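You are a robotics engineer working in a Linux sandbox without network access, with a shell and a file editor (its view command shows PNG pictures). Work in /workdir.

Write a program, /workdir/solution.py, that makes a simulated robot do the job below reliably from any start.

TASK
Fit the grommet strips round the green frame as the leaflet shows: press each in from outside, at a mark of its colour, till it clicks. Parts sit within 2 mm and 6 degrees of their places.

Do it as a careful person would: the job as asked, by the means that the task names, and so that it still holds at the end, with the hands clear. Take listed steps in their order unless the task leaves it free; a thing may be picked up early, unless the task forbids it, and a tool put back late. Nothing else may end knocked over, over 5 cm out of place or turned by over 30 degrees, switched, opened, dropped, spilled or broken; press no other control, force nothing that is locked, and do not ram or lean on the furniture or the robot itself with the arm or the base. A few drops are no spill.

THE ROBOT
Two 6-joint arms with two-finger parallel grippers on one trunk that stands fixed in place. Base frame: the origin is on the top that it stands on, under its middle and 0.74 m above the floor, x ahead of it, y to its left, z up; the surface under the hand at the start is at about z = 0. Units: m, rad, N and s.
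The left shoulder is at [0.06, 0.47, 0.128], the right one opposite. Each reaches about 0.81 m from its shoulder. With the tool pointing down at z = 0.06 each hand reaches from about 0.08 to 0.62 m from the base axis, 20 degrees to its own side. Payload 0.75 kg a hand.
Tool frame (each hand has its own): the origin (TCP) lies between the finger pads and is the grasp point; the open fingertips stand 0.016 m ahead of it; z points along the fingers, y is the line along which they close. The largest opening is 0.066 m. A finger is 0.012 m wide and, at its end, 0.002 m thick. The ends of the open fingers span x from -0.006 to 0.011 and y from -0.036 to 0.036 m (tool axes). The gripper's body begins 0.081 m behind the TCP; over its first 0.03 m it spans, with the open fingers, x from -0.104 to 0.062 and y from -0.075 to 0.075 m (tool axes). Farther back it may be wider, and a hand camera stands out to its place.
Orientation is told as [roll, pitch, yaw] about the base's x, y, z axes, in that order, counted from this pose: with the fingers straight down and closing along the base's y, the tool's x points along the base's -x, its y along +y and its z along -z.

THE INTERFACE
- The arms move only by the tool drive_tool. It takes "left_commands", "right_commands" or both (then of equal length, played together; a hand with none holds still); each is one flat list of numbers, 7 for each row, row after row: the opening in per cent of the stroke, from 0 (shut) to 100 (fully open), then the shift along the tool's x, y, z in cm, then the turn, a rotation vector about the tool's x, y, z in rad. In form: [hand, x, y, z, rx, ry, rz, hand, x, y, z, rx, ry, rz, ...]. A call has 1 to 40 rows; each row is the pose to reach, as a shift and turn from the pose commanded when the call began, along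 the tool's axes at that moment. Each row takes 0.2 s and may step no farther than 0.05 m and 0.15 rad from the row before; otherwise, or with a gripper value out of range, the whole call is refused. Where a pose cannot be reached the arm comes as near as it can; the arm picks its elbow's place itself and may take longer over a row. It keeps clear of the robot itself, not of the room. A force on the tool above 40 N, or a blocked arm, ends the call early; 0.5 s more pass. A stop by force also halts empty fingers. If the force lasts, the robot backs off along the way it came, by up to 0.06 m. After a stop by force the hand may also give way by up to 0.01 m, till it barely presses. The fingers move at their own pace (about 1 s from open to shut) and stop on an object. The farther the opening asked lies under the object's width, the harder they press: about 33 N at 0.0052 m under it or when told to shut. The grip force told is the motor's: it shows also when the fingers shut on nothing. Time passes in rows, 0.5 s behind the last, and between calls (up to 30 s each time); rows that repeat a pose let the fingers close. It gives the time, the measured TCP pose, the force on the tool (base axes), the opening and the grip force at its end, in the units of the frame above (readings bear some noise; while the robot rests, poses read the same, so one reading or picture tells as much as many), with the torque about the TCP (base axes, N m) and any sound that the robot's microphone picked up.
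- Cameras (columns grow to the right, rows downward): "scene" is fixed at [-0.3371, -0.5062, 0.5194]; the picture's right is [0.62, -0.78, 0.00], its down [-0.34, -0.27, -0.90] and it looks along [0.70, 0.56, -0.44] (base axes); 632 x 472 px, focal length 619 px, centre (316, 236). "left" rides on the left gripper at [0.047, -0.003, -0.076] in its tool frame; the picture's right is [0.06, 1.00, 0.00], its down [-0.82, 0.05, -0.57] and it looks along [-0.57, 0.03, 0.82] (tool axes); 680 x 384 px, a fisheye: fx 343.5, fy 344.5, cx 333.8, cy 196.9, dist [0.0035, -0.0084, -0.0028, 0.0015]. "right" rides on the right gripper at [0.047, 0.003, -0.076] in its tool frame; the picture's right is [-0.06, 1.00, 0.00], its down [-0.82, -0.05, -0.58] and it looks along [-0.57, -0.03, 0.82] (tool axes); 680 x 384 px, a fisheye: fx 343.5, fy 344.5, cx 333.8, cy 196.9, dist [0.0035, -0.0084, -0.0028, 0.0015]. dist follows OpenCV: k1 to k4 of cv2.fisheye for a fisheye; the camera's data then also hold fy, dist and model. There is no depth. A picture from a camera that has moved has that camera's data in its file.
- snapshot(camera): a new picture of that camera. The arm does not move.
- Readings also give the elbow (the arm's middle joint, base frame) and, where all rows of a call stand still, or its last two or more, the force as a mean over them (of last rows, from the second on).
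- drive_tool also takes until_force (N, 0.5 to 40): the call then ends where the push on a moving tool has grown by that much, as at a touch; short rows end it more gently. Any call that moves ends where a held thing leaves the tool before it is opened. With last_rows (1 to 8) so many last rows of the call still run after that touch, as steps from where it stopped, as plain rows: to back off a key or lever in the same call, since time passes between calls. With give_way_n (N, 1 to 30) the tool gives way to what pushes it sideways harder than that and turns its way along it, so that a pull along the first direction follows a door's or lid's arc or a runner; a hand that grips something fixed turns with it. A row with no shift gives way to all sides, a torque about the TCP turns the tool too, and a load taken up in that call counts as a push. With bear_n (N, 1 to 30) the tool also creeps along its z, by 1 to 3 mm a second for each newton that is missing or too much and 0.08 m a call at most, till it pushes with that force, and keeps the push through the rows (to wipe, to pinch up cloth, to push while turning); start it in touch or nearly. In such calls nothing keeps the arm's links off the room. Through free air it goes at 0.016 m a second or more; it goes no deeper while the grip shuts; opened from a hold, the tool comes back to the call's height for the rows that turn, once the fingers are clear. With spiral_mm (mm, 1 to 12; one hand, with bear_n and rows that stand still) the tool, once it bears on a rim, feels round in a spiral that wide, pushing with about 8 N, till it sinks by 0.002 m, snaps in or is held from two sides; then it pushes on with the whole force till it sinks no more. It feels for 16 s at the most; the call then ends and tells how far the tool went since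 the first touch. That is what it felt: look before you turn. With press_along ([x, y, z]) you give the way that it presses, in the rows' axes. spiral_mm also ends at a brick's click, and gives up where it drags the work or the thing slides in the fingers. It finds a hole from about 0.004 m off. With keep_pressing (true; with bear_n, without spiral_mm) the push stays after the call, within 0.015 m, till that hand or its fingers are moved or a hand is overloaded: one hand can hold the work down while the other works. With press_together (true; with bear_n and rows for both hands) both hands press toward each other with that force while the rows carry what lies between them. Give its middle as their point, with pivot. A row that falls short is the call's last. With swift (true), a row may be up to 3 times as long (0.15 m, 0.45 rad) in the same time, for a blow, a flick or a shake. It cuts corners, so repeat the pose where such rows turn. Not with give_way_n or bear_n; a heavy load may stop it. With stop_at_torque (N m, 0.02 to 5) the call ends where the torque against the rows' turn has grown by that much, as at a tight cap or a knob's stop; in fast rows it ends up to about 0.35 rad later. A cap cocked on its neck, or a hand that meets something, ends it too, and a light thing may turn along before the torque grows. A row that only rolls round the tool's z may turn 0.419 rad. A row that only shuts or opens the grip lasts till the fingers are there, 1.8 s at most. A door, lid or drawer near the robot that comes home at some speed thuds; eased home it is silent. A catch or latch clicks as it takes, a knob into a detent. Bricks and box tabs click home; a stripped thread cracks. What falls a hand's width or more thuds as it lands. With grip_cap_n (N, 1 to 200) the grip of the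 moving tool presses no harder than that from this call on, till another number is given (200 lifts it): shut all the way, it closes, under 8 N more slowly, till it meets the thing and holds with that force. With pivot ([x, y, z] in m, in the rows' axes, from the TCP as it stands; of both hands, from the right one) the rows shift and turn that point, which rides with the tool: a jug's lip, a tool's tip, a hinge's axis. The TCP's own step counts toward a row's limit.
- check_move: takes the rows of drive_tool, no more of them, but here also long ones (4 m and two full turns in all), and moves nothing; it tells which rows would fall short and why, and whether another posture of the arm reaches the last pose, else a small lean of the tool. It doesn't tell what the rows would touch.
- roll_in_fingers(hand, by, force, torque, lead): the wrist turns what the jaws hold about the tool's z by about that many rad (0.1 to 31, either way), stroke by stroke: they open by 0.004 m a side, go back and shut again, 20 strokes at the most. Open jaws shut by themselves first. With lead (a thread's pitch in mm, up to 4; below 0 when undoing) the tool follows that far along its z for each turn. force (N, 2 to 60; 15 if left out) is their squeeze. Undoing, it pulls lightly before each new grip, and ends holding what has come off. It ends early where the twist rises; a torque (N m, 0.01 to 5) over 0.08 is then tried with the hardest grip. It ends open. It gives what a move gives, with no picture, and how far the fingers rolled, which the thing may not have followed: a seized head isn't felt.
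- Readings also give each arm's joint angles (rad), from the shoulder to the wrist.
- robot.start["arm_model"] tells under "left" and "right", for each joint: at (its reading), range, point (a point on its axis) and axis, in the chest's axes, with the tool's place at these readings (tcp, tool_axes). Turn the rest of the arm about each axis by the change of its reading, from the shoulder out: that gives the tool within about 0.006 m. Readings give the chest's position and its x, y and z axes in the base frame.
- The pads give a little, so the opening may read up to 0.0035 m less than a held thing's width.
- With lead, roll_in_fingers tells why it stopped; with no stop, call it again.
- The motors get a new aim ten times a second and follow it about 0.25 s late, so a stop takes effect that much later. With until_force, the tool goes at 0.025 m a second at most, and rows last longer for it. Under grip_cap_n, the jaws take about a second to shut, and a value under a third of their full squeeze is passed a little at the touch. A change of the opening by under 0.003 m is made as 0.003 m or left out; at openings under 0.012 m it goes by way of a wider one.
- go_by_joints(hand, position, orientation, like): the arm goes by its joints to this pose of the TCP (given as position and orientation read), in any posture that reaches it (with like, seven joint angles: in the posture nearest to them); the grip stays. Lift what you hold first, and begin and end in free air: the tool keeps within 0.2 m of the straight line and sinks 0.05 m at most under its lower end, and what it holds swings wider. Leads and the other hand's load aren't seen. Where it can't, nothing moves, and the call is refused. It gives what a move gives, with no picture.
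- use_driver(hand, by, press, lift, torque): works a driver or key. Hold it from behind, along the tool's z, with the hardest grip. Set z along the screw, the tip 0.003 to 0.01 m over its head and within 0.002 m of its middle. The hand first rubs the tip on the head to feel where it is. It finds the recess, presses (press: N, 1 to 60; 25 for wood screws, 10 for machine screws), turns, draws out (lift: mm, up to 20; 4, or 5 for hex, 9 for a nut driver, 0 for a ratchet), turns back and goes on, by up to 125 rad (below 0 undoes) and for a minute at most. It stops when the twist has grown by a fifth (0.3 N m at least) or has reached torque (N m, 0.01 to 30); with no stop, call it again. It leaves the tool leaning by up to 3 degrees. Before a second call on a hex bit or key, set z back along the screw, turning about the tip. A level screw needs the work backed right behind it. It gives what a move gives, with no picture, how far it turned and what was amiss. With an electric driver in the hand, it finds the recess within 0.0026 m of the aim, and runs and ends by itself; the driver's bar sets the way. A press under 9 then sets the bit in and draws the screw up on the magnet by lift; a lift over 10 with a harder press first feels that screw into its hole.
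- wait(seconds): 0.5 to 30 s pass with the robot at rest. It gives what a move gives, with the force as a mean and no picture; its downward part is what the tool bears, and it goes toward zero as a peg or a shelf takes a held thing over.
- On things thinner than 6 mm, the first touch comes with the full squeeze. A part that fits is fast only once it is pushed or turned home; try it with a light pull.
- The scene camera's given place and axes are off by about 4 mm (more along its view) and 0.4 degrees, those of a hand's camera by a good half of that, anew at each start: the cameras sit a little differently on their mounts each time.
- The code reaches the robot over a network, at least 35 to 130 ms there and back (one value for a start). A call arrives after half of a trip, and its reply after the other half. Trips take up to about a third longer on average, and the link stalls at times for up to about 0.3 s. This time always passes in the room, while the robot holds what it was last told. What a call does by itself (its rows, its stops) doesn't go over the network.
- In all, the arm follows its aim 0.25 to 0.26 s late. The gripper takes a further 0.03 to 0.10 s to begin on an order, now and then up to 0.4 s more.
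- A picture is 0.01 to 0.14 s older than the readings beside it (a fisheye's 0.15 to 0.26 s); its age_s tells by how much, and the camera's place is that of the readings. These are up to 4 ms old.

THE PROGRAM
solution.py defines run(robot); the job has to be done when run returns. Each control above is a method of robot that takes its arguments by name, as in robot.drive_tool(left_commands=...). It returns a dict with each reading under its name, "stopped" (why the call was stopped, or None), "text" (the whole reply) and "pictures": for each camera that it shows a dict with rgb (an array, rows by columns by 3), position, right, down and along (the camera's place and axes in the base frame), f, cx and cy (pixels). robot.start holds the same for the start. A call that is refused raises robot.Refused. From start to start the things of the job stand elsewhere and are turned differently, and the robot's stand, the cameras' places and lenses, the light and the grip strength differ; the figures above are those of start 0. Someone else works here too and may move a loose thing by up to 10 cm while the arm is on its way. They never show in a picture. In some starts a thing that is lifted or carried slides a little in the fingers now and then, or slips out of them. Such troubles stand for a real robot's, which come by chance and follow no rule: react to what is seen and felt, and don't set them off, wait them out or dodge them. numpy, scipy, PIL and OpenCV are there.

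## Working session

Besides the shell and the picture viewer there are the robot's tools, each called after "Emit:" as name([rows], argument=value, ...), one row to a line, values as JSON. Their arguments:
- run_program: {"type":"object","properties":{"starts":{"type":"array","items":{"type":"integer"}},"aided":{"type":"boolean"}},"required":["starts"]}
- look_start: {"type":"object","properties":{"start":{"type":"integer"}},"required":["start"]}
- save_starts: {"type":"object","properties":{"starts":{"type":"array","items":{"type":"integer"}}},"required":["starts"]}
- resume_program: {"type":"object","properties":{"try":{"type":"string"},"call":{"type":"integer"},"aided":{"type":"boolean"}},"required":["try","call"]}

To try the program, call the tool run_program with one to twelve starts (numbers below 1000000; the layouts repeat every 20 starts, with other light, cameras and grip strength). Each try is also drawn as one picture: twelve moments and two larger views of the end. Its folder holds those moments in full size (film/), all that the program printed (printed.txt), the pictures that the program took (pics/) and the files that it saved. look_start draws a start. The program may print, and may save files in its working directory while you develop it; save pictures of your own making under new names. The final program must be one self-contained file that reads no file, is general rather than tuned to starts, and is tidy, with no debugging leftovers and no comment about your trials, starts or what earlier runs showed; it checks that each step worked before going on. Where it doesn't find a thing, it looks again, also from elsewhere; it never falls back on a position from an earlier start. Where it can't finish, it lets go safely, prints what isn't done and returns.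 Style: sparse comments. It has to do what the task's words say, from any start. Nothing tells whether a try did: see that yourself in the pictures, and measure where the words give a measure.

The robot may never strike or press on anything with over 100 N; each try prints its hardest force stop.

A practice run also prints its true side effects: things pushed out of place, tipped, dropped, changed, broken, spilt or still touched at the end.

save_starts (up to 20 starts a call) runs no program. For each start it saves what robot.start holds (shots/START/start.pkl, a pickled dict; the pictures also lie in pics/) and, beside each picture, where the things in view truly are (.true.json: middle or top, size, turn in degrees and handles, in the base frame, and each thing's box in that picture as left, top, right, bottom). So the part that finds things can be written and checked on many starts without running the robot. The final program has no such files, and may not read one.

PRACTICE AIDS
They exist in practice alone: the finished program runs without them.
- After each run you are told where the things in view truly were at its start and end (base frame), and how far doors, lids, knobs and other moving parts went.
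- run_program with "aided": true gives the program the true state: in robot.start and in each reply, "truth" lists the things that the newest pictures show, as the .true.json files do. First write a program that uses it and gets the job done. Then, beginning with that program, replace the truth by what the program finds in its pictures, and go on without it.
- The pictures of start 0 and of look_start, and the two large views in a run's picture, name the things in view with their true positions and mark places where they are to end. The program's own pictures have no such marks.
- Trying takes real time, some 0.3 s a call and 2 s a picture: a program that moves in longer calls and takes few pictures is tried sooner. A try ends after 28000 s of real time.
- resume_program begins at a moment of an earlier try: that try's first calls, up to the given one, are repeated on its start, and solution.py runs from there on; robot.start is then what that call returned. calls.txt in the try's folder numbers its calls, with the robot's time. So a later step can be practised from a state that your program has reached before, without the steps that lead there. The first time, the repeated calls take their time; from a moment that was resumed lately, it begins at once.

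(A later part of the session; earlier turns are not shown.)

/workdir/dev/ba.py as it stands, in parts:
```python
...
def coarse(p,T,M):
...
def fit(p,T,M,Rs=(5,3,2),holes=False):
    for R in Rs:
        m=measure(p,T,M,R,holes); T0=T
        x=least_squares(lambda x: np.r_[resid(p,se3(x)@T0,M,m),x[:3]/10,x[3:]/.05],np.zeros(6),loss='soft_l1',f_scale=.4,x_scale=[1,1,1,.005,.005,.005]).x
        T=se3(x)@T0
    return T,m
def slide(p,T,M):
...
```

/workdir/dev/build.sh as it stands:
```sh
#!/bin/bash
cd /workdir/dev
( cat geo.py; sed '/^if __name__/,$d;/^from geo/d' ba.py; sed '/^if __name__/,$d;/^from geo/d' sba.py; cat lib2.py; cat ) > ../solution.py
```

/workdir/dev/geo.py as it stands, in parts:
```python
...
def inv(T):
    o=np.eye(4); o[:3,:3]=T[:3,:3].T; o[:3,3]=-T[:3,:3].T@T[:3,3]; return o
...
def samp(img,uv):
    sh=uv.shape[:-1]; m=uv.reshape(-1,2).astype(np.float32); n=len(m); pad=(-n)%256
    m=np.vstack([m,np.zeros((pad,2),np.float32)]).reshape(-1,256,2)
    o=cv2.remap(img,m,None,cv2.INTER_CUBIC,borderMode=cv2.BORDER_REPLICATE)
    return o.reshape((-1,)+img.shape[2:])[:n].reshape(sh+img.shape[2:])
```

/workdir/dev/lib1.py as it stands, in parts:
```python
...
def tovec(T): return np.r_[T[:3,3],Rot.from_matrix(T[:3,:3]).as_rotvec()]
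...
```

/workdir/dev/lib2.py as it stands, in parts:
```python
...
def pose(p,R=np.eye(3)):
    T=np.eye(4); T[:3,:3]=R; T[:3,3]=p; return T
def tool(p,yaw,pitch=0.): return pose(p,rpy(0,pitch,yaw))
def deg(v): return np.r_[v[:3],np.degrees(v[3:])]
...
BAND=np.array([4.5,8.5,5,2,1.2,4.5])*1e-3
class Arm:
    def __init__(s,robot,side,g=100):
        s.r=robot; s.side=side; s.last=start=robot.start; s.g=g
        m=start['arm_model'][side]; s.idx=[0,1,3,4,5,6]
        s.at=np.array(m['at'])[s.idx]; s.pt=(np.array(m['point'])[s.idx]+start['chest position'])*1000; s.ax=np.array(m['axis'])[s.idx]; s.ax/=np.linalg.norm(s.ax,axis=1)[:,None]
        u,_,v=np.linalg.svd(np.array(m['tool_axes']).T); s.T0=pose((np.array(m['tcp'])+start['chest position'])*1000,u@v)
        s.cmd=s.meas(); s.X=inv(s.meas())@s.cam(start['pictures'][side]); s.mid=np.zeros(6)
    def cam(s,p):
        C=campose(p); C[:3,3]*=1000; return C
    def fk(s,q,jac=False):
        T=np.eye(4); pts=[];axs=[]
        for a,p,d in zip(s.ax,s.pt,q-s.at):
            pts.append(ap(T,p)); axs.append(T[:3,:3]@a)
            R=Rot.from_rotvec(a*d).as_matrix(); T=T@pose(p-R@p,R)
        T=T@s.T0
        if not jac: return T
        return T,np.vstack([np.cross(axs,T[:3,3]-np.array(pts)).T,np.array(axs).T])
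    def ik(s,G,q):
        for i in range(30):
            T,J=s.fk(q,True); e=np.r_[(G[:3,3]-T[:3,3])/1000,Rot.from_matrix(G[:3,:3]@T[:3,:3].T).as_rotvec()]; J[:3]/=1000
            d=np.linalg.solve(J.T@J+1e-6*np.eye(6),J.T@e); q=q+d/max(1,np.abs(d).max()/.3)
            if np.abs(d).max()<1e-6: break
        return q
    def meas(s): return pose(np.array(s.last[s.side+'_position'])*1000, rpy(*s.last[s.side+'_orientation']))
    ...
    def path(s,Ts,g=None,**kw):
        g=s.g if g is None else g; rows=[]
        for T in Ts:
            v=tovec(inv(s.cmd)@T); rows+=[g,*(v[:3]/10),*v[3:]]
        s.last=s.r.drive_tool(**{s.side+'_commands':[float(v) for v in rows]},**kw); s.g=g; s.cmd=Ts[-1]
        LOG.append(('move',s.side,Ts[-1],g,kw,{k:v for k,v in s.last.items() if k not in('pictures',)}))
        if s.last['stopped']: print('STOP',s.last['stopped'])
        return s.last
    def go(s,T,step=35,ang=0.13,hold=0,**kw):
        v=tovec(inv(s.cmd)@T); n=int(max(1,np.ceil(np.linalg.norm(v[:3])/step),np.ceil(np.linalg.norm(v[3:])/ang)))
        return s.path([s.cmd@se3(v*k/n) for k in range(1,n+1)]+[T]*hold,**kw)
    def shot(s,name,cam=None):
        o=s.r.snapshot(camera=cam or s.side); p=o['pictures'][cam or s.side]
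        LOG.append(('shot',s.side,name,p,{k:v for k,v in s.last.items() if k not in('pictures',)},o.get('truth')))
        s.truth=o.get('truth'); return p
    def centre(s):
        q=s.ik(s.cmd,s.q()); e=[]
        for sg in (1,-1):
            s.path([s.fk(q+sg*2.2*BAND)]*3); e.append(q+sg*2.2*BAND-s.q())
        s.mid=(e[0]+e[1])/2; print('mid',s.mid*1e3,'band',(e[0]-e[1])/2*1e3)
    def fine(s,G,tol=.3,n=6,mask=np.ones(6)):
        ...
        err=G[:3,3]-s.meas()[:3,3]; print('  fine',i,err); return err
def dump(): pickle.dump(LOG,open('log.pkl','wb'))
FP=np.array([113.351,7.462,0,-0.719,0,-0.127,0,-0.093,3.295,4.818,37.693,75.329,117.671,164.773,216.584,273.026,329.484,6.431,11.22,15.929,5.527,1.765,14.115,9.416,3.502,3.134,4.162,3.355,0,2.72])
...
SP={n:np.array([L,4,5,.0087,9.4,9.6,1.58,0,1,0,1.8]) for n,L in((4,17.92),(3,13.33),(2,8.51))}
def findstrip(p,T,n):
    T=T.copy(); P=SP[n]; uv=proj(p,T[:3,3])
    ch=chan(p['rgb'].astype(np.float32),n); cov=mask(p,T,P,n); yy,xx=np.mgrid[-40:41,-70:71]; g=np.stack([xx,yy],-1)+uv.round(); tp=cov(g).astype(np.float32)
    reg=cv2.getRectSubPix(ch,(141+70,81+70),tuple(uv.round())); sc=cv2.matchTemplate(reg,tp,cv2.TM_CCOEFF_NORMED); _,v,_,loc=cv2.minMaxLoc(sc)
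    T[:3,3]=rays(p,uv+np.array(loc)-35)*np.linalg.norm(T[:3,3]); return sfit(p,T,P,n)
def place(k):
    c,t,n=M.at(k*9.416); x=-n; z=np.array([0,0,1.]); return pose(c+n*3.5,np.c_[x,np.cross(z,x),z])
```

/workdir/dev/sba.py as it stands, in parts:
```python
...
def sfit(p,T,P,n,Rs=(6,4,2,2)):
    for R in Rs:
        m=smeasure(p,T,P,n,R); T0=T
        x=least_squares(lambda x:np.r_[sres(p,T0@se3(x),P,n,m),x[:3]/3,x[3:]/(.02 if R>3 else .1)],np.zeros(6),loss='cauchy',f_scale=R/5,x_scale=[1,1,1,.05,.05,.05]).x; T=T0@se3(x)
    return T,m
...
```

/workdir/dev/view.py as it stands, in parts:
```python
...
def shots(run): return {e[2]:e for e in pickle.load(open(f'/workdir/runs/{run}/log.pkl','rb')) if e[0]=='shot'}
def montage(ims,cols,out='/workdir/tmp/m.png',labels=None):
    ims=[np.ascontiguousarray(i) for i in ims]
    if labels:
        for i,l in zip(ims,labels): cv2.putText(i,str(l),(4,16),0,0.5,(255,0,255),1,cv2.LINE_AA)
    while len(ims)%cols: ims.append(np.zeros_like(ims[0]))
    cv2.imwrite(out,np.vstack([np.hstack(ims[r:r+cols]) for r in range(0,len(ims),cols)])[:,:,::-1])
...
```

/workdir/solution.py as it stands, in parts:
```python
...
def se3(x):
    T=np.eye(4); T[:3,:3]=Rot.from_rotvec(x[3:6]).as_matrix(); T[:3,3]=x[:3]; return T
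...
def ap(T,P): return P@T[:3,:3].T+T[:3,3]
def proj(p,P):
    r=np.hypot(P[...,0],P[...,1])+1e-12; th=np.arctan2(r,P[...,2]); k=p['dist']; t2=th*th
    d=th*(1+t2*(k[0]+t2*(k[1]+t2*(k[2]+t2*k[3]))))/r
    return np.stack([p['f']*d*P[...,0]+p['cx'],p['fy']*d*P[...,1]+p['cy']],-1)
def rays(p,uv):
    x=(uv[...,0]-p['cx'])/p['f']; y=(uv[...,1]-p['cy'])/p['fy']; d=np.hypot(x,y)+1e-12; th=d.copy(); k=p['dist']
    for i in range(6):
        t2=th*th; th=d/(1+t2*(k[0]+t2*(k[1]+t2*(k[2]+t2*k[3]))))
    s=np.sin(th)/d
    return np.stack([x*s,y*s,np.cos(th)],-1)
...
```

View /workdir/tmp/m2.png

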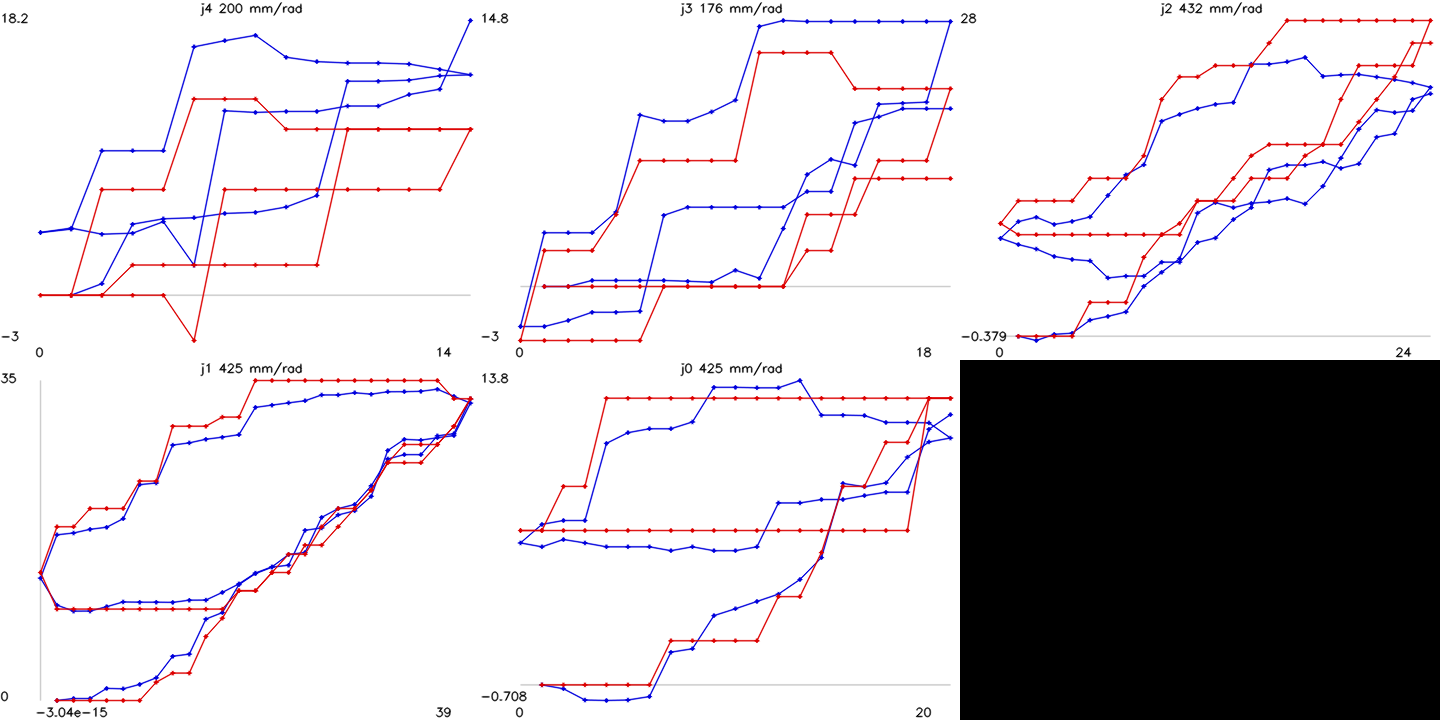

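```bash
cd /workdir/dev; python3 -c "
from view import *
np.set_printoptions(precision=1,suppress=True,linewidth=200)
rec=pickle.load(open('../runs/010_start0/rec.pkl','rb'))
for r in rec[:104]: print(r[0],(r[1]*1e3)[3:5],r[2][:3,3]-rec[0][2][:3,3],np.round((r[3]-rec[0][3])/1.534e-3).astype(int))
"; python3 -c "
import pickle
L=pickle.load(open('/workdir/runs/010_start0/log.pkl','rb'))
for e in L[:12]: print(e[5]['t'],e[5]['right_force'],e[5]['right_torque'],e[5]['right_orientation'])
"
```

```text
still [0. 0.] [0. 0. 0.] [0 0 0 0 0 0]
still [0. 0.] [-0.1 -0.1 -0.2] [0 0 0 0 0 0]
still [0. 0.] [-0.1 -0.3 -0.3] [0 0 0 0 0 0]
still [0. 0.] [-0.2 -0.3 -0.5] [0 0 0 0 0 0]
still [0. 0.] [-0.3 -0.4 -0.6] [0 0 1 0 0 0]
still [0. 0.] [-0.3 -0.4 -0.8] [0 0 1 0 0 0]
j4 [0. 1.] [-0.7 -0.3 -0.9] [0 0 1 0 0 0]
j4 [0. 2.] [-0.8 -0.4 -1. ] [0 1 1 0 0 0]
j4 [0. 3.] [-1.  -1.  -2.4] [ 1  3  1 -1  1  0]
j4 [0. 4.] [-1.1 -1.  -2.5] [ 1  3  1 -1  1  1]
j4 [0. 5.] [-1.1 -1.  -2.6] [ 1  3  1 -1  1  1]
j4 [0. 6.] [-1.2 -1.  -2.6] [ 1  3  1 -1  1  1]
j4 [0. 7.] [-1.2 -1.  -2.7] [ 1  3  1 -1  1  1]
j4 [0. 8.] [-1.3 -1.  -2.8] [ 1  3  1 -1  1  1]
j4 [0. 9.] [-1.4 -1.1 -2.9] [ 1  3  3 -1  1  1]
j4 [ 0. 10.] [-2.3 -2.3 -3.1] [ 1  3  3 -1  7  2]
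j4 [ 0. 11.] [-2.3 -2.3 -3.1] [ 1  3  3 -1  7  2]
j4 [ 0. 12.] [-2.3 -2.3 -3.2] [ 1  3  3 -1  7  2]
j4 [ 0. 13.] [-2.4 -2.3 -3.2] [ 1  3  3 -1  7  2]
j4 [ 0. 14.] [-2.4 -2.3 -3.3] [ 1  3  3 -1  7  2]
j4 [ 0. 13.] [-2.5 -2.3 -3.4] [ 1  3  3 -1  7  2]
j4 [ 0. 12.] [-2.6 -2.3 -3.5] [ 1  3  3 -1  7  2]
j4 [ 0. 11.] [-2.6 -2.3 -3.6] [ 1  3  3 -1  7  2]
j4 [ 0. 10.] [-2.6 -2.3 -3.6] [ 1  3  3 -1  7  2]
j4 [0. 9.] [-2.7 -2.2 -3.9] [ 1  3  3 -1  7  2]
j4 [0. 8.] [-2.8 -2.2 -3.9] [ 2  3  3 -1  7  2]
j4 [0. 7.] [-3.  -2.4 -4. ] [ 2  3  3 -1  8  2]
j4 [0. 6.] [-2.9 -2.4 -3.9] [ 2  5  3 -1  8  2]
j4 [0. 5.] [-2.9 -2.3 -3.9] [ 2  5  1 -1  8  2]
j4 [0. 4.] [-2.4 -1.  -3.6] [2 5 1 0 5 2]
j4 [0. 3.] [-2.4 -1.  -3.6] [2 5 1 0 5 2]
j4 [0. 2.] [-2.4 -1.  -3.6] [2 5 1 0 5 2]
j4 [0. 1.] [-1.  -0.7 -3.7] [ 2  5  1 -4  0  3]
j4 [0. 0.] [-0.9 -0.7 -3.8] [ 2  5  1 -4  0  5]
j4 [0. 1.] [-1.  -0.7 -3.8] [ 2  5  1 -4  0  5]
j4 [0. 2.] [-1.  -0.6 -3.8] [ 2  5  1 -4  0  5]
j4 [0. 3.] [-1.  -0.6 -3.9] [ 2  5  1 -4  0  6]
j4 [0. 4.] [-1.1 -0.7 -4. ] [ 2  5  3 -4  0  6]
j4 [0. 5.] [-0.8 -0.2 -4. ] [ 2  5  3 -4 -2  6]
j4 [0. 6.] [-1.9 -1.9 -4.3] [ 2  5  3 -4  5  6]
j4 [0. 7.] [-2.  -1.8 -4.3] [ 2  5  3 -4  5  5]
j4 [0. 8.] [-2.  -1.8 -4.4] [ 2  5  3 -4  5  5]
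j4 [0. 9.] [-2.  -1.8 -4.4] [ 2  5  3 -4  5  5]
j4 [ 0. 10.] [-2.1 -1.8 -4.5] [ 2  5  3 -4  5  5]
j4 [ 0. 11.] [-2.1 -1.8 -4.5] [ 2  5  3 -4  5  5]
j4 [ 0. 12.] [-2.2 -1.9 -4.6] [ 2  5  3 -4  5  5]
j4 [ 0. 13.] [-2.3 -1.9 -4.7] [ 2  5  3 -4  5  5]
j4 [ 0. 14.] [-3.5 -2.1 -5.1] [ 3  5  4 -1  7  5]
j3 [ 1. 14.] [-4.5 -2.7 -4.9] [ 3  5  4  1 10  5]
j3 [ 2. 14.] [-4.5 -2.7 -4.9] [ 3  5  4  1 10  5]
j3 [ 3. 14.] [-4.5 -2.6 -4.9] [ 3  5  4  1 10  5]
j3 [ 4. 14.] [-4.5 -2.6 -4.9] [ 3  5  4  1 10  5]
j3 [ 5. 14.] [-4.5 -2.6 -4.9] [ 3  5  4  1 10  5]
j3 [ 6. 14.] [-4.5 -2.6 -4.9] [ 3  6  4  1 10  5]
j3 [ 7. 14.] [-4.7 -2.9 -5. ] [ 3  6  4  1 12  5]
j3 [ 8. 14.] [-4.7 -2.9 -4.9] [ 3  6  3  1 12  5]
j3 [ 9. 14.] [-4.7 -2.7 -4.9] [ 3  6  3  1 12  5]
j3 [10. 14.] [-4.6 -2.7 -4.9] [ 3  6  3  1 12  5]
j3 [11. 14.] [-4.  -1.1 -5.1] [3 6 3 1 6 5]
j3 [12. 14.] [-4.5 -0.9 -5.2] [3 6 3 3 7 5]
j3 [13. 14.] [-4.6 -0.8 -5.3] [3 6 3 3 7 5]
j3 [14. 14.] [-4.6 -0.9 -5.3] [3 6 3 3 7 5]
j3 [15. 14.] [-5.1 -0.6 -5.5] [3 6 4 5 7 5]
j3 [16. 14.] [-5.2 -0.7 -5.4] [3 6 4 5 7 5]
j3 [17. 14.] [-5.2 -0.7 -5.5] [3 6 4 5 7 5]
j3 [18. 14.] [-6.1 -0.6 -5.6] [3 6 4 8 8 5]
j3 [17. 14.] [-6.1 -0.6 -5.6] [3 6 4 8 8 5]
j3 [16. 14.] [-6.1 -0.6 -5.6] [3 6 4 8 8 5]
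j3 [15. 14.] [-6.1 -0.6 -5.6] [3 6 4 8 8 5]
j3 [14. 14.] [-6.1 -0.6 -5.6] [3 6 4 8 8 5]
j3 [13. 14.] [-6.1 -0.6 -5.6] [3 6 4 9 8 5]
j3 [12. 14.] [-6.1 -0.6 -5.6] [3 6 4 9 8 5]
j3 [11. 14.] [-6.1 -0.6 -5.7] [3 6 4 9 8 5]
j3 [10. 14.] [-6.1 -0.7 -5.7] [3 6 4 9 8 5]
j3 [ 9. 14.] [-5.1 -0.6 -5.9] [3 6 4 5 6 3]
j3 [ 8. 14.] [-5.5 -1.3 -5.7] [3 6 4 5 9 3]
j3 [ 7. 14.] [-5.4 -1.3 -5.6] [3 6 4 5 9 3]
j3 [ 6. 14.] [-5.4 -1.3 -5.6] [3 6 4 5 9 3]
j3 [ 5. 14.] [-5.4 -1.2 -5.6] [3 6 3 5 9 3]
j3 [ 4. 14.] [-4.3 -1.3 -5.5] [3 6 3 3 7 2]
j3 [ 3. 14.] [-4.6 -2.1 -5.8] [ 3  6  3  2 10  2]
j3 [ 2. 14.] [-4.6 -2.1 -5.8] [ 3  6  3  2 10  2]
j3 [ 1. 14.] [-4.6 -2.1 -5.8] [ 3  6  3  2 10  2]
j3 [ 0. 14.] [-3.8 -2.5 -5.4] [ 3  6  3 -1  9  5]
j3 [ 1. 14.] [-3.8 -2.5 -5.4] [ 3  6  3 -1  9  5]
j3 [ 2. 14.] [-3.8 -2.4 -5.4] [ 3  6  3 -1  9  5]
j3 [ 3. 14.] [-3.9 -2.4 -5.4] [ 3  6  3 -1  9  5]
j3 [ 4. 14.] [-3.9 -2.4 -5.4] [ 3  6  3 -1  9  5]
j3 [ 5. 14.] [-3.9 -2.4 -5.5] [ 3  6  3 -1  9  5]
j3 [ 6. 14.] [-4.9 -2.2 -5.7] [ 3  6  3  1 10  5]
j3 [ 7. 14.] [-5.  -2.2 -5.7] [ 3  6  3  1 12  5]
j3 [ 8. 14.] [-5.  -2.2 -5.7] [ 3  6  3  1 12  5]
j3 [ 9. 14.] [-5.  -2.2 -5.7] [ 3  6  3  1 12  5]
j3 [10. 14.] [-5.  -2.2 -5.7] [ 3  6  3  1 12  5]
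j3 [11. 14.] [-5.  -2.2 -5.7] [ 3  6  3  1 12  5]
j3 [12. 14.] [-4.6 -1.4 -5.7] [3 6 3 2 8 5]
j3 [13. 14.] [-4.6 -1.4 -5.7] [3 6 3 2 8 5]
j3 [14. 14.] [-5.5 -1.5 -5.8] [ 3  6  3  5 10  5]
j3 [15. 14.] [-5.5 -1.4 -5.8] [ 3  7  3  5 10  5]
j3 [16. 14.] [-5.6 -1.4 -5.8] [ 3  7  3  5 10  5]
j3 [17. 14.] [-5.6 -1.4 -5.8] [ 3  7  3  5 10  5]
j3 [18. 14.] [-5.6 -1.4 -5.8] [ 3  7  3  5 10  5]
j2 [18. 14.] [-5.6 -1.4 -5.9] [ 3  7  3  5 10  5]
j2 [18. 14.] [-5.6 -1.1 -5.9] [3 7 3 5 9 5]
2.4 [1.2, 0.1, 3.3] [-0.06, 0.09, 0.05] [0.0, -0.181, 0.3]
3.2 [0.3, -0.1, 3.1] [0.05, 0.08, 0.07] [0.0, -0.181, 0.299]
4.0 [0.5, -0.7, 2.5] [-0.01, 0.06, 0.02] [0.0, -0.181, 0.299]
4.8 [0.0, -0.8, 2.8] [0.02, 0.1, 0.03] [0.0, -0.18, 0.299]
5.6 [-0.3, -0.3, 2.5] [0.01, 0.07, 0.04] [0.0, -0.18, 0.299]
6.4 [-0.1, -0.7, 1.7] [0.01, 0.01, 0.05] [-0.002, -0.18, 0.3]
7.2 [0.3, -0.8, 2.0] [0.05, 0.04, 0.05] [-0.002, -0.18, 0.3]
8.0 [1.1, -1.3, 2.1] [-0.01, 0.06, 0.05] [-0.002, -0.18, 0.3]
8.8 [0.1, -1.2, 2.5] [0.01, 0.06, 0.02] [-0.002, -0.18, 0.3]
9.6 [-1.7, -3.4, 0.5] [0.13, 0.04, 0.1] [-0.005, -0.174, 0.3]
10.4 [-1.3, -3.1, 1.1] [0.08, 0.02, 0.06] [-0.005, -0.173, 0.3]
11.2 [0.5, -2.6, 1.5] [0.06, 0.03, 0.09] [-0.005, -0.173, 0.3]
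```

```bash
cd /workdir/dev; python3 - <<'EOF'
s=open('lib2.py').read()
a=s.index("    def centre(s):"); b=s.index("def dump()")
s=s[:a]+'''    def fine(s,G,tol=.5,n=6,rtol=.012):
        for i in range(n+1):
            T=s.meas(); e=np.r_[G[:3,3]-T[:3,3],Rot.from_matrix(G[:3,:3]@T[:3,:3].T).as_rotvec()]
            if i==n or (np.abs(e[:3]).max()<tol and np.abs(e[3:]).max()<rtol): break
            q=s.q(); J=s.fk(q,True)[1]
            if np.abs(e[:3]).max()>2.5 or np.abs(e[3:]).max()>rtol: d=s.ik(G,q)-q; d[np.abs(d)<BAND*.25]=0
            else:
                cols=[3,4]+([2] if abs(e[2])>tol else []); d=np.zeros(6); k=len(cols)
                d[cols]=np.linalg.solve(J[:k,cols],e[:k])
            dc=d+(np.sign(d)-s.z)*BAND*.8*(d!=0); qc=s.ik(s.cmd,q)
            s.go(s.fk(qc+dc),hold=1,step=10,ang=.05)
        print('  fine',i,deg(e)); return e
'''+s[b:]
s=s.replace("s.mid=np.zeros(6)","s.z=np.zeros(6)")
s=s.replace("        s.last=s.r.drive_tool(","        qc=s.ik(s.cmd,s.q())\n        for T in Ts:\n            qn=s.ik(T,qc); s.z=np.clip(s.z+(qn-qc)/BAND,-1,1); qc=qn\n        s.last=s.r.drive_tool(")
open('lib2.py','w').write(s)
EOF
./build.sh <<'EOF'
def run(robot):
  try:
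    L=Arm(robot,'left'); L.go(tool([300,330,260],0))
    A=Arm(robot,'right'); n=4
    W=pose([384-3,-131,13],Rot.from_rotvec([0,0,.05]).as_matrix())
    G=tool([-3,0,-2],0,-.17)@pose([0,0,-16])
    A.go(pose([0,0,45])@W@G,hold=2,g=75); A.shot('a')
    t=min(A.truth if isinstance(A.truth,list) else A.truth['things'],key=lambda t:np.linalg.norm(np.array(t['centre'])*1000-W[:3,3])+1000*(t['name'][:4]!='long')); W[:3,3]=np.array(t['centre'])*1000-[3,0,0]; print(t)
    A.go(pose([0,0,35])@W@G,hold=2)
    for h in (20,8,0):
        p=A.shot('s%d'%h); C=A.cam(p); T0=inv(C)@W
        T,m=findstrip(p,T0,n) if h==20 else sfit(p,T0,SP[n],n); W=C@T; print('strip',deg(tovec(W)),len(m[0]))
        A.fine(W@pose([0,0,h])@G)
    p=A.shot('pre'); T,m=sfit(p,inv(A.cam(p))@W,SP[n],n); print('in tool',deg(tovec(inv(G)@inv(A.X@T))))
    r=A.path([A.cmd]*6,g=0); print(r['right_gripper_width'],r['right_finger_force'])
    p=A.shot('held'); A.go(pose([0,0,60])@A.cmd,hold=2); p=A.shot('lift'); H,m=sfit(p,T,SP[n],n); print('in tool',deg(tovec(inv(G)@inv(A.X@H))),len(m[0]))
    F=pose([340,98.5,88]); P=place(35)
    A.go(pose([0,0,80])@A.cmd); A.go(F@P@pose([-20,0,30])@inv(A.X@H),hold=2)
    for i,(b,h) in enumerate([(-20,10),(-15,0),(-13,0),(-12,0)]):
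        p=A.shot('f%d'%i); C=A.cam(p); T=inv(C)@F
        if i==0: T=coarse(p,T,M); T,m=fit(p,T,M,(5,3)); T=slide(p,T,M)
        T,m=fit(p,T,M,holes=True); F=C@T; H,ms=sfit(p,H,SP[n],n,(2,2)); print('frame',deg(tovec(F)),len(m[0]),'strip in place',deg(tovec(inv(T@P)@H)))
        A.fine(F@P@pose([b,0,h])@inv(A.X@H))
    p=A.shot('end')
  finally: dump()
EOF
```

```text
(no output)
```

Emit:
run_program(starts=[0], aided=true)

```text
start 0: the program ran to its end; ended at 54 s after 54 calls; force stops 0; side effects: none; picture: runs/011_start0/film.png
truly, at the start (base frame, m): frame jig middle [0.34, 0.309, 0.049], turned -90.0 degrees; short grommet strip middle [0.278, -0.312, 0.013], turned -87.0 degrees; short grommet strip middle [0.275, -0.25, 0.013], turned -87.0 degrees; medium grommet strip middle [0.336, -0.309, 0.013], turned -87.0 degrees; medium grommet strip middle [0.333, -0.247, 0.013], turned -87.0 degrees; long grommet strip middle [0.393, -0.295, 0.013], turned -87.0 degrees; long grommet strip middle [0.388, -0.213, 0.013], turned -87.0 degrees; long grommet strip middle [0.384, -0.131, 0.013], turned -87.0 degrees; long grommet strip middle [0.438, -0.292, 0.013], turned -87.0 degrees; long grommet strip middle [0.433, -0.21, 0.013], turned -87.0 degrees; long grommet strip middle [0.428, -0.129, 0.013], turned -87.0 degrees; medium grommet strip middle [0.329, -0.185, 0.013], turned -87.0 degrees; medium grommet strip middle [0.326, -0.123, 0.013], turned -87.0 degrees; short grommet strip middle [0.271, -0.188, 0.013], turned -87.0 degrees; short grommet strip middle [0.268, -0.127, 0.013], turned -87.0 degrees; grommet strip board middle [0.34, -0.216, 0.006], turned -87.0 degrees
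truly, at the end (base frame, m): frame jig middle [0.34, 0.309, 0.049], turned -90.0 degrees; short grommet strip middle [0.278, -0.312, 0.013], turned -87.0 degrees; short grommet strip middle [0.275, -0.25, 0.013], turned -87.0 degrees; medium grommet strip middle [0.336, -0.309, 0.013], turned -87.0 degrees; medium grommet strip middle [0.333, -0.247, 0.013], turned -87.0 degrees; long grommet strip middle [0.393, -0.295, 0.013], turned -87.0 degrees; long grommet strip middle [0.388, -0.213, 0.013], turned -87.0 degrees; long grommet strip middle [0.386, -0.123, 0.013], turned -92.0 degrees; long grommet strip middle [0.438, -0.292, 0.013], turned -87.0 degrees; long grommet strip middle [0.433, -0.21, 0.013], turned -87.0 degrees; long grommet strip middle [0.428, -0.129, 0.013], turned -87.0 degrees; medium grommet strip middle [0.329, -0.185, 0.013], turned -87.0 degrees; medium grommet strip middle [0.326, -0.123, 0.013], turned -87.0 degrees; short grommet strip middle [0.271, -0.188, 0.013], turned -87.0 degrees; short grommet strip middle [0.268, -0.127, 0.013], turned -87.0 degrees; grommet strip board middle [0.34, -0.216, 0.006], turned -87.0 degrees
{'name': 'long grommet strip', 'centre': [0.384, -0.131, 0.013], 'size': [0.036, 0.01, 0.014], 'yaw': -87.0, 'tilt': 90, 'foot_top_z': [0.008, 0.018]}
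strip [ 380.18 -132.73   13.91   -1.32    0.11    1.76] 92
  fine 6 [ 1.03 -1.32  0.08 -0.24 -0.28  0.23]
strip [ 379.91 -132.36   13.95   -0.74   -0.02    2.25] 83
  fine 6 [-0.41 -0.8  -0.39 -0.34 -0.13  0.6 ]
strip [ 379.8  -132.07   13.95   -0.66    0.03    2.18] 72
  fine 2 [-0.2  -0.33  0.22 -0.56  0.3  -0.09]
in tool [-0.25  0.1   0.09 -1.11  0.01 -0.09]
0.0 22.8
in tool [-4.71  0.68  6.87 -1.47  0.9   0.73] 20
frame [342.7   95.01  81.63  -1.26   0.24  -1.3 ] 17 strip in place [-22.77  -1.86  35.54  -0.7   -0.91   0.24]
  fine 6 [ 0.55 -0.49  0.35  0.34  0.14  0.22]
frame [342.7   95.01  81.63  -1.26   0.24  -1.3 ] 0 strip in place [-20.7    1.05  13.39  -0.58   1.35  -0.73]
  fine 5 [-0.21  0.19  0.04  0.45 -0.23  0.08]
frame [342.7   95.01  81.63  -1.26   0.24  -1.3 ] 0 strip in place [-13.35   0.    -0.19   0.82   1.46   2.53]
  fine 6 [ 0.08 -0.62  0.7  -0.26 -0.14  0.38]
frame [342.7   95.01  81.63  -1.26   0.24  -1.3 ] 0 strip in place [-13.61   0.32   1.51   0.01   2.74  -0.07]
  fine 4 [-0.32  0.37 -0.05 -0.15 -0.09  0.03]
```

```bash
cd /workdir/dev; python3 -c "
from view import *
S=shots('011_start0'); ks=list(S)[3:]
montage([S[k][3]['rgb'][:260,100:580] for k in ks],3,labels=ks)
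"
```

```text
(no output)
```

View /workdir/tmp/m.png

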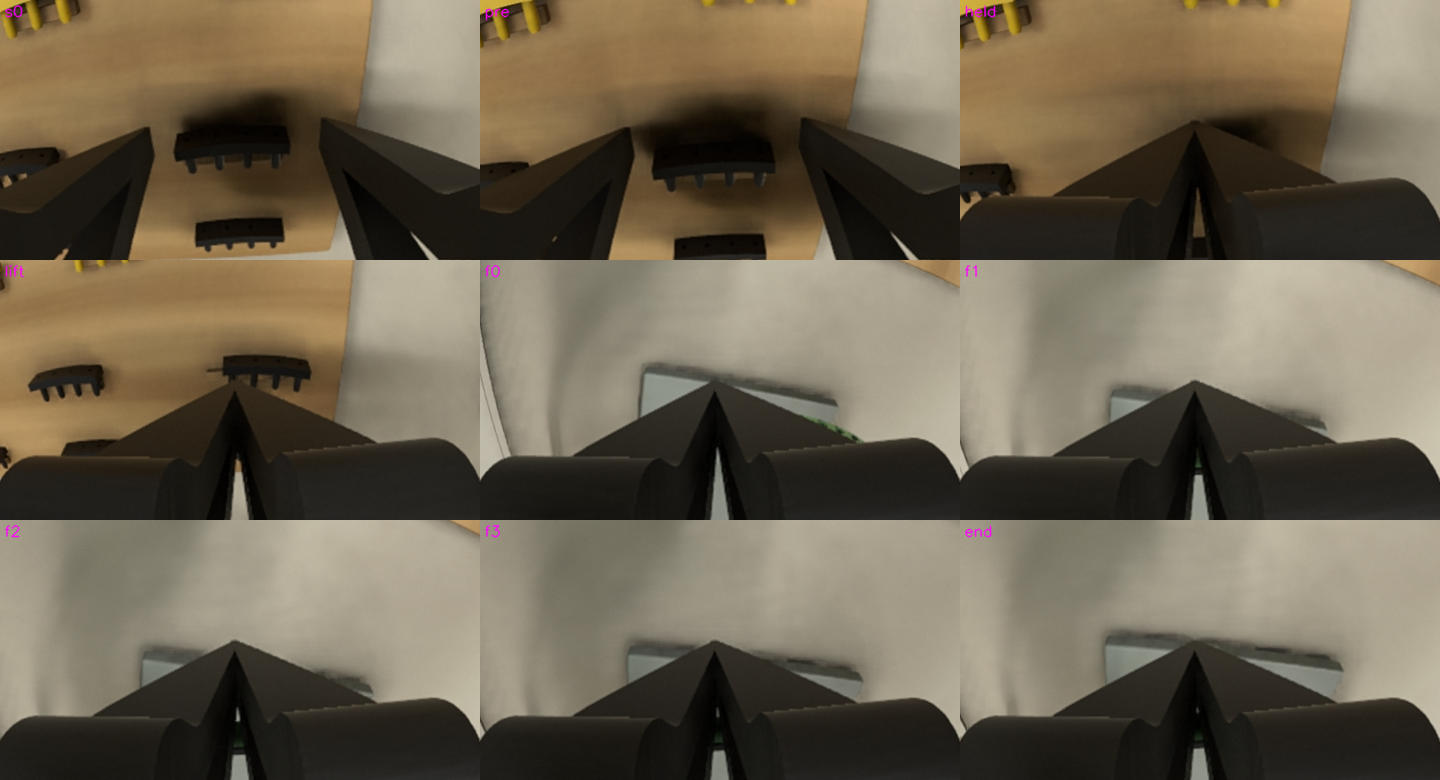

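```bash
cd /workdir/dev; python3 -c "
from view import *
S=shots('005_start0')
for k in S:
  if k[0]=='F': print(k,S[k][1],S[k][4]['left_gripper_width'],S[k][4]['right_gripper_width'])
ims=[]
for k in ('FR3','FR4'):
  im=S[k][3]['rgb'][100:260,190:490]; im=(255*(im/255.)**.55).astype(np.uint8); im=cv2.resize(im,None,fx=4.5,fy=4.5,interpolation=cv2.INTER_CUBIC); ims.append(im)
montage(ims,1)
"
```

```text
F0 left 0.066 0.066
FR0 right 0.066 0.066
F1 left 0.066 0.066
FR1 right 0.066 0.026
F2 left 0.066 0.066
FR2 right 0.066 0.0
F3 left 0.066 0.066
FR3 right 0.066 0.026
F4 left 0.066 0.066
FR4 right 0.066 0.066
F5 left 0.066 0.066
FR5 right 0.066 0.026
F6 left 0.066 0.066
FR6 right 0.066 0.0
F7 left 0.066 0.066
FR7 right 0.066 0.026
F8 left 0.066 0.066
FR8 right 0.066 0.026
F9 left 0.066 0.066
FR9 right 0.066 0.066
```

View /workdir/tmp/m.png

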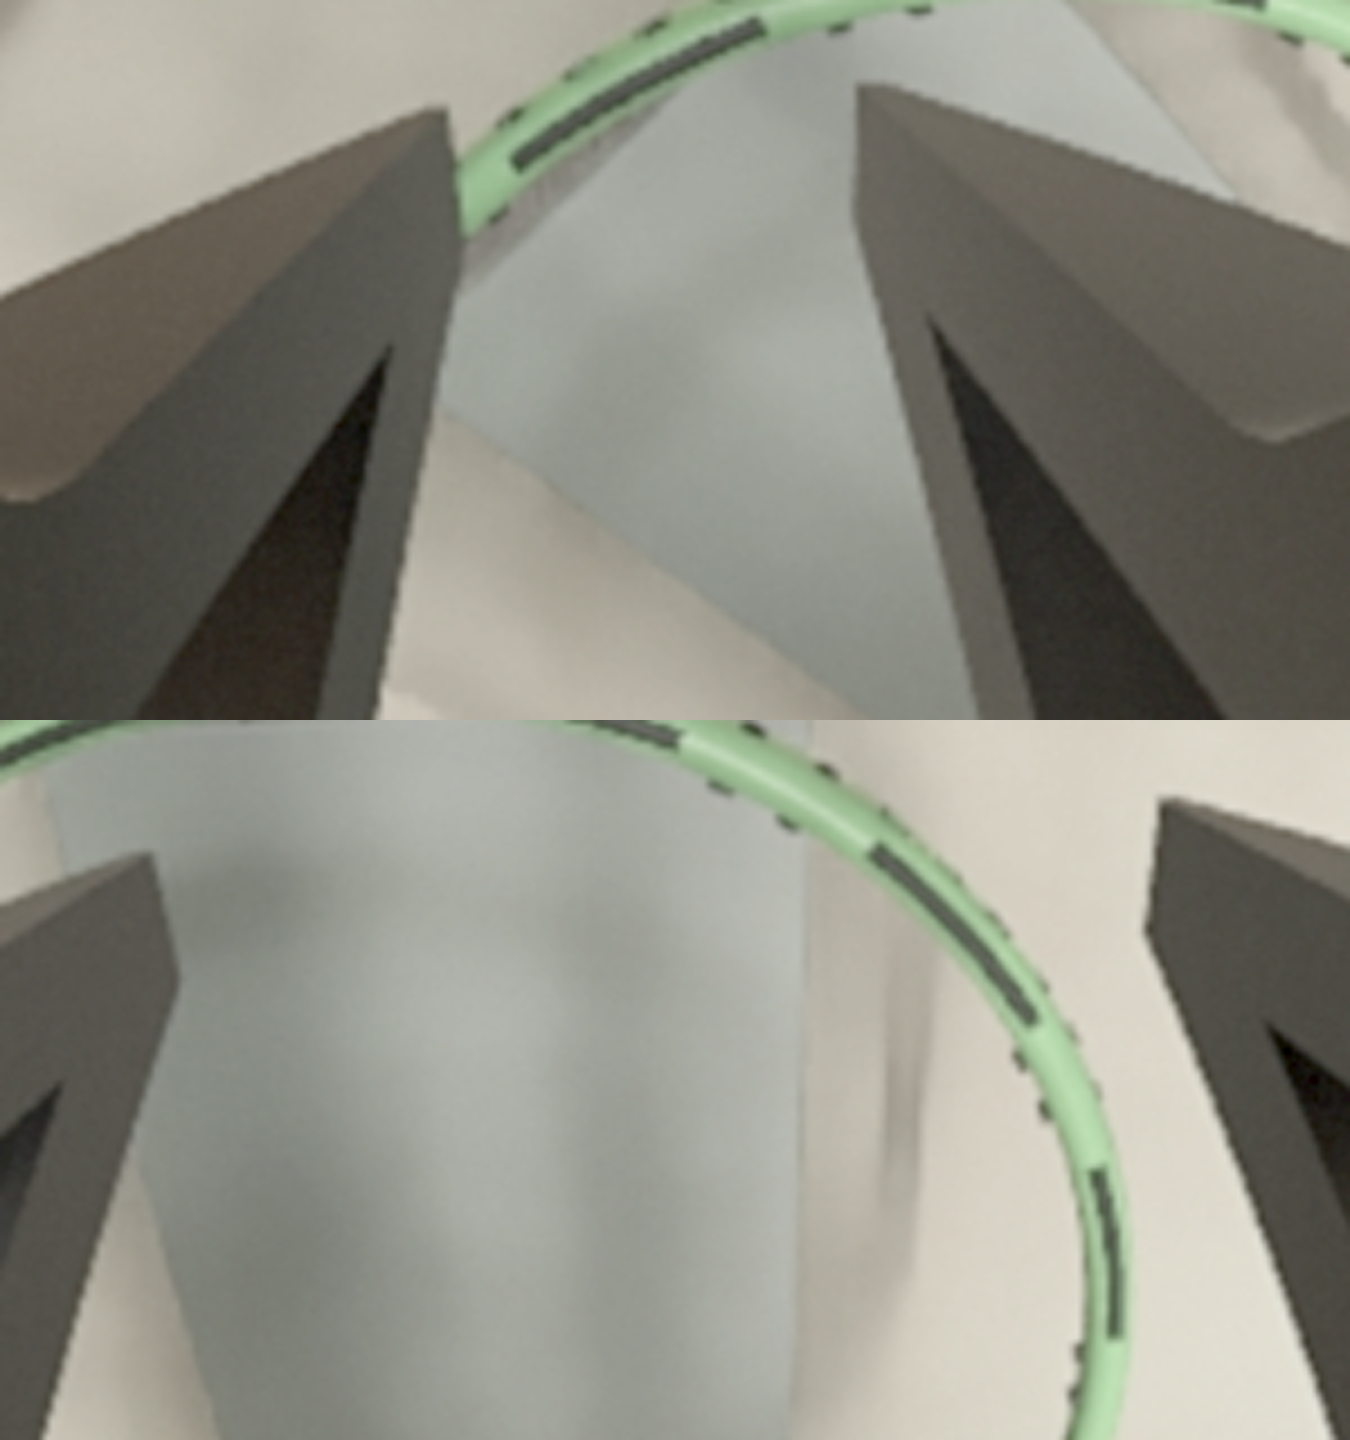

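```bash
cd /workdir/dev; cat > t10.py <<'EOF'
exec(open('../solution.py').read())
from view import *
st=pickle.load(open('../shots/0/start.pkl','rb'))
class R: start=st
A=Arm(R,'right'); p=st['pictures']['right']; print(A.X)
uv={26:[(288.5,123.2),(293.2,151.8),(380.3,118.7),(379.2,147.4)],66:[(223.2,128.9),(229.6,157.4),(447.4,117.4),(444.1,146.3)]}
def res(x):
    o=[]
    for w in uv:
        P=np.array([[x[0],-w/2-x[4],x[1]],[x[2],-w/2-x[4],x[3]],[x[0],w/2+x[4],x[1]],[x[2],w/2+x[4],x[3]]])+[0,x[5],0]
        o.append((proj(p,ap(inv(A.X@se3(np.r_[0,0,0,0,x[6:8]])),P))-uv[w]).ravel())
    return np.concatenate(o)
r=least_squares(res,[5,16,-5,16,0,0,0,0]); print(r.x,np.degrees(r.x[6:]),r.fun)
for u in [(276.4,175.5),(190+385/4.5,100+700/4.5),(190+0/4.5,100+295/4.5)]:
    d=A.X[:3,:3]@rays(p,np.array(u)); print(d)
EOF
python3 t10.py
```

```text
[[ -0.06  -0.82  -0.57  47.64]
 [  1.    -0.05  -0.03   2.81]
 [  0.    -0.58   0.82 -75.84]
 [  0.     0.     0.     1.  ]]
[10.27 14.79  0.62 15.26 -0.01  0.77  0.   -0.  ] [ 0.01 -0.04] [ 0.4   0.13 -0.3   0.47 -0.3  -0.15  0.42  0.52 -0.26  0.12  0.14 -0.7   0.02 -0.09 -0.12 -0.33]
[-0.51 -0.2   0.84]
[-0.69 -0.21  0.7 ]
[-0.43 -0.43  0.79]
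```

```bash
cd /workdir/dev; cat >> t10.py <<'EOF'
S=shots('005_start0')
def dark(ks): return np.max([S[k][3]['rgb'].astype(np.float32).mean(-1) for k in ks],0)
def edgept(im,y,x0,x1):
    xs=np.arange(x0,x1,.25*np.sign(x1-x0)); pr=samp(im,np.c_[xs,0*xs+y]); i=np.argmax(pr<70); return xs[i]
I={26:dark(['FR1','FR3','FR5','FR7','FR8']),66:dark(['FR0','FR4','FR9'])}
def line(name,ptsf):
    N=[];b=[]
    for w in (26,66):
        for sg in (-1,1):
            uv=np.array(ptsf(w,sg)); d=rays(p,uv)@A.X[:3,:3].T; n=np.linalg.svd(d)[2][-1]; o=A.X[:3,3]-[0,.77,0]
            N.append(n*[1,sg,1]); b.append(n@(o-[0,sg*w/2,0]))
    N=np.array(N);b=np.array(b)
    for z in (15,5,-5,-15,-25):
        x=np.linalg.lstsq(N[:,:2],b-N[:,2]*z,rcond=None)[0]; print(name,z,x,N@np.r_[x,z]-b)
line('front',lambda w,sg:[(edgept(I[w],y,335,335+sg*200),y) for y in range(165,300,5)])
def top(w,sg):
    o=[]
    for dx in range(10,60,4):
        x=335+sg*(w*1.7+dx); ys=np.arange(100,220,.25); pr=samp(I[w],np.c_[0*ys+x,ys]); o.append((x,ys[np.argmax(pr<70)]))
    return o
line('rear outer',top)
EOF
python3 t10.py | tail -10
```

```text
front 15 [0.2  0.21] [-0.09  0.06 -0.04  0.07]
front 5 [-3.44  1.21] [-0.09  0.06 -0.06  0.09]
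front -5 [-7.08  2.21] [-0.09  0.06 -0.07  0.11]
front -15 [-10.72   3.21] [-0.09  0.05 -0.09  0.13]
front -25 [-14.35   4.21] [-0.1   0.05 -0.1   0.15]
rear outer 15 [9.8  2.11] [0.01 0.02 0.04 0.04]
rear outer 5 [11.92  6.13] [0.01 0.02 0.04 0.05]
rear outer -5 [14.03 10.14] [0.01 0.02 0.05 0.06]
rear outer -15 [16.15 14.16] [0.01 0.01 0.06 0.07]
rear outer -25 [18.27 18.18] [0.   0.01 0.07 0.08]
```

```bash
cd /workdir/dev; python3 - <<'EOF'
s=open('../solution.py').read()
s=s.replace("G=tool([-3,0,-2],0,-.17)@pose([0,0,-16])","G=tool([1,0,-.8],0,-.3)@pose([-.5,-.77,-15.2])")
open('../solution.py','w').write(s)
EOF
```

```text
(no output)
```

Emit:
run_program(starts=[0], aided=true)

```text
start 0: the program ran to its end; ended at 56 s after 56 calls; force stops 0; side effects: rim strip6 is still touched; picture: runs/012_start0/film.png
truly, at the start (base frame, m): frame jig middle [0.34, 0.309, 0.049], turned -90.0 degrees; short grommet strip middle [0.278, -0.312, 0.013], turned -87.0 degrees; short grommet strip middle [0.275, -0.25, 0.013], turned -87.0 degrees; medium grommet strip middle [0.336, -0.309, 0.013], turned -87.0 degrees; medium grommet strip middle [0.333, -0.247, 0.013], turned -87.0 degrees; long grommet strip middle [0.393, -0.295, 0.013], turned -87.0 degrees; long grommet strip middle [0.388, -0.213, 0.013], turned -87.0 degrees; long grommet strip middle [0.384, -0.131, 0.013], turned -87.0 degrees; long grommet strip middle [0.438, -0.292, 0.013], turned -87.0 degrees; long grommet strip middle [0.433, -0.21, 0.013], turned -87.0 degrees; long grommet strip middle [0.428, -0.129, 0.013], turned -87.0 degrees; medium grommet strip middle [0.329, -0.185, 0.013], turned -87.0 degrees; medium grommet strip middle [0.326, -0.123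, 0.013], turned -87.0 degrees; short grommet strip middle [0.271, -0.188, 0.013], turned -87.0 degrees; short grommet strip middle [0.268, -0.127, 0.013], turned -87.0 degrees; grommet strip board middle [0.34, -0.216, 0.006], turned -87.0 degrees
truly, at the end (base frame, m): frame jig middle [0.34, 0.309, 0.049], turned -90.0 degrees; short grommet strip middle [0.278, -0.312, 0.013], turned -87.0 degrees; short grommet strip middle [0.275, -0.25, 0.013], turned -87.0 degrees; medium grommet strip middle [0.336, -0.309, 0.013], turned -87.0 degrees; medium grommet strip middle [0.333, -0.247, 0.013], turned -87.0 degrees; long grommet strip middle [0.393, -0.295, 0.013], turned -87.0 degrees; long grommet strip middle [0.388, -0.213, 0.013], turned -87.0 degrees; long grommet strip middle [0.37, -0.031, 0.085], turned 15.0 degrees; long grommet strip middle [0.438, -0.292, 0.013], turned -87.0 degrees; long grommet strip middle [0.433, -0.21, 0.013], turned -87.0 degrees; long grommet strip middle [0.428, -0.129, 0.013], turned -87.0 degrees; medium grommet strip middle [0.329, -0.185, 0.013], turned -87.0 degrees; medium grommet strip middle [0.326, -0.123, 0.013], turned -87.0 degrees; short grommet strip middle [0.271, -0.188, 0.013], turned -87.0 degrees; short grommet strip middle [0.268, -0.127, 0.013], turned -87.0 degrees; grommet strip board middle [0.34, -0.216, 0.006], turned -87.0 degrees
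{'name': 'long grommet strip', 'centre': [0.384, -0.131, 0.013], 'size': [0.036, 0.01, 0.014], 'yaw': -87.0, 'tilt': 90, 'foot_top_z': [0.008, 0.018]}
strip [ 380.52 -132.34   13.94   -1.35   -0.59    1.71] 92
  fine 5 [ 0.07  0.49 -0.11  0.29 -0.21  0.16]
strip [ 380.43 -132.05   14.19   -0.67    0.14    2.3 ] 82
  fine 6 [ 0.6   0.82  1.08  0.38 -0.23 -0.19]
strip [ 380.36 -131.6    13.94   -1.04    0.27    1.84] 72
  fine 6 [ 0.73 -1.21  1.03 -0.21 -0.01 -0.49]
in tool [ 1.02  1.19  0.7  -0.63 -0.34 -0.64]
0.0348 32.8
in tool [ 0.16 -0.1   0.56 -0.53  0.45 -0.51] 70
frame [342.01  94.16  81.63  -1.47   0.51  -1.04] 52 strip in place [-15.98   1.59  31.11  -0.65  -0.39   1.36]
  fine 6 [ 1.5  -0.04  0.54  0.13 -0.47 -0.33]
frame [341.45  94.66  81.92  -1.46   0.27  -0.73] 75 strip in place [-19.59   2.26   9.22  -0.95  -1.68  -1.4 ]
  fine 6 [ 0.9   0.46  1.26  0.15 -0.16 -0.14]
frame [342.27  95.36  81.69  -1.43   0.31  -1.04] 95 strip in place [-14.92   1.34  -1.13   1.61   2.07   1.68]
  fine 5 [-0.35  0.35  0.2   0.41 -0.1   0.13]
frame [341.36  94.66  81.36  -1.48   0.45  -0.78] 101 strip in place [-11.88  -0.16  -0.52   0.21   1.16  -0.3 ]
  fine 3 [-0.01 -0.26  0.22  0.05  0.14 -0.31]
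```

```bash
cd /workdir/dev; python3 -c "
from view import *
S=shots('012_start0'); ks=list(S)[3:]
montage([S[k][3]['rgb'][:260,100:580] for k in ks],3,labels=ks)
"
```

```text
(no output)
```

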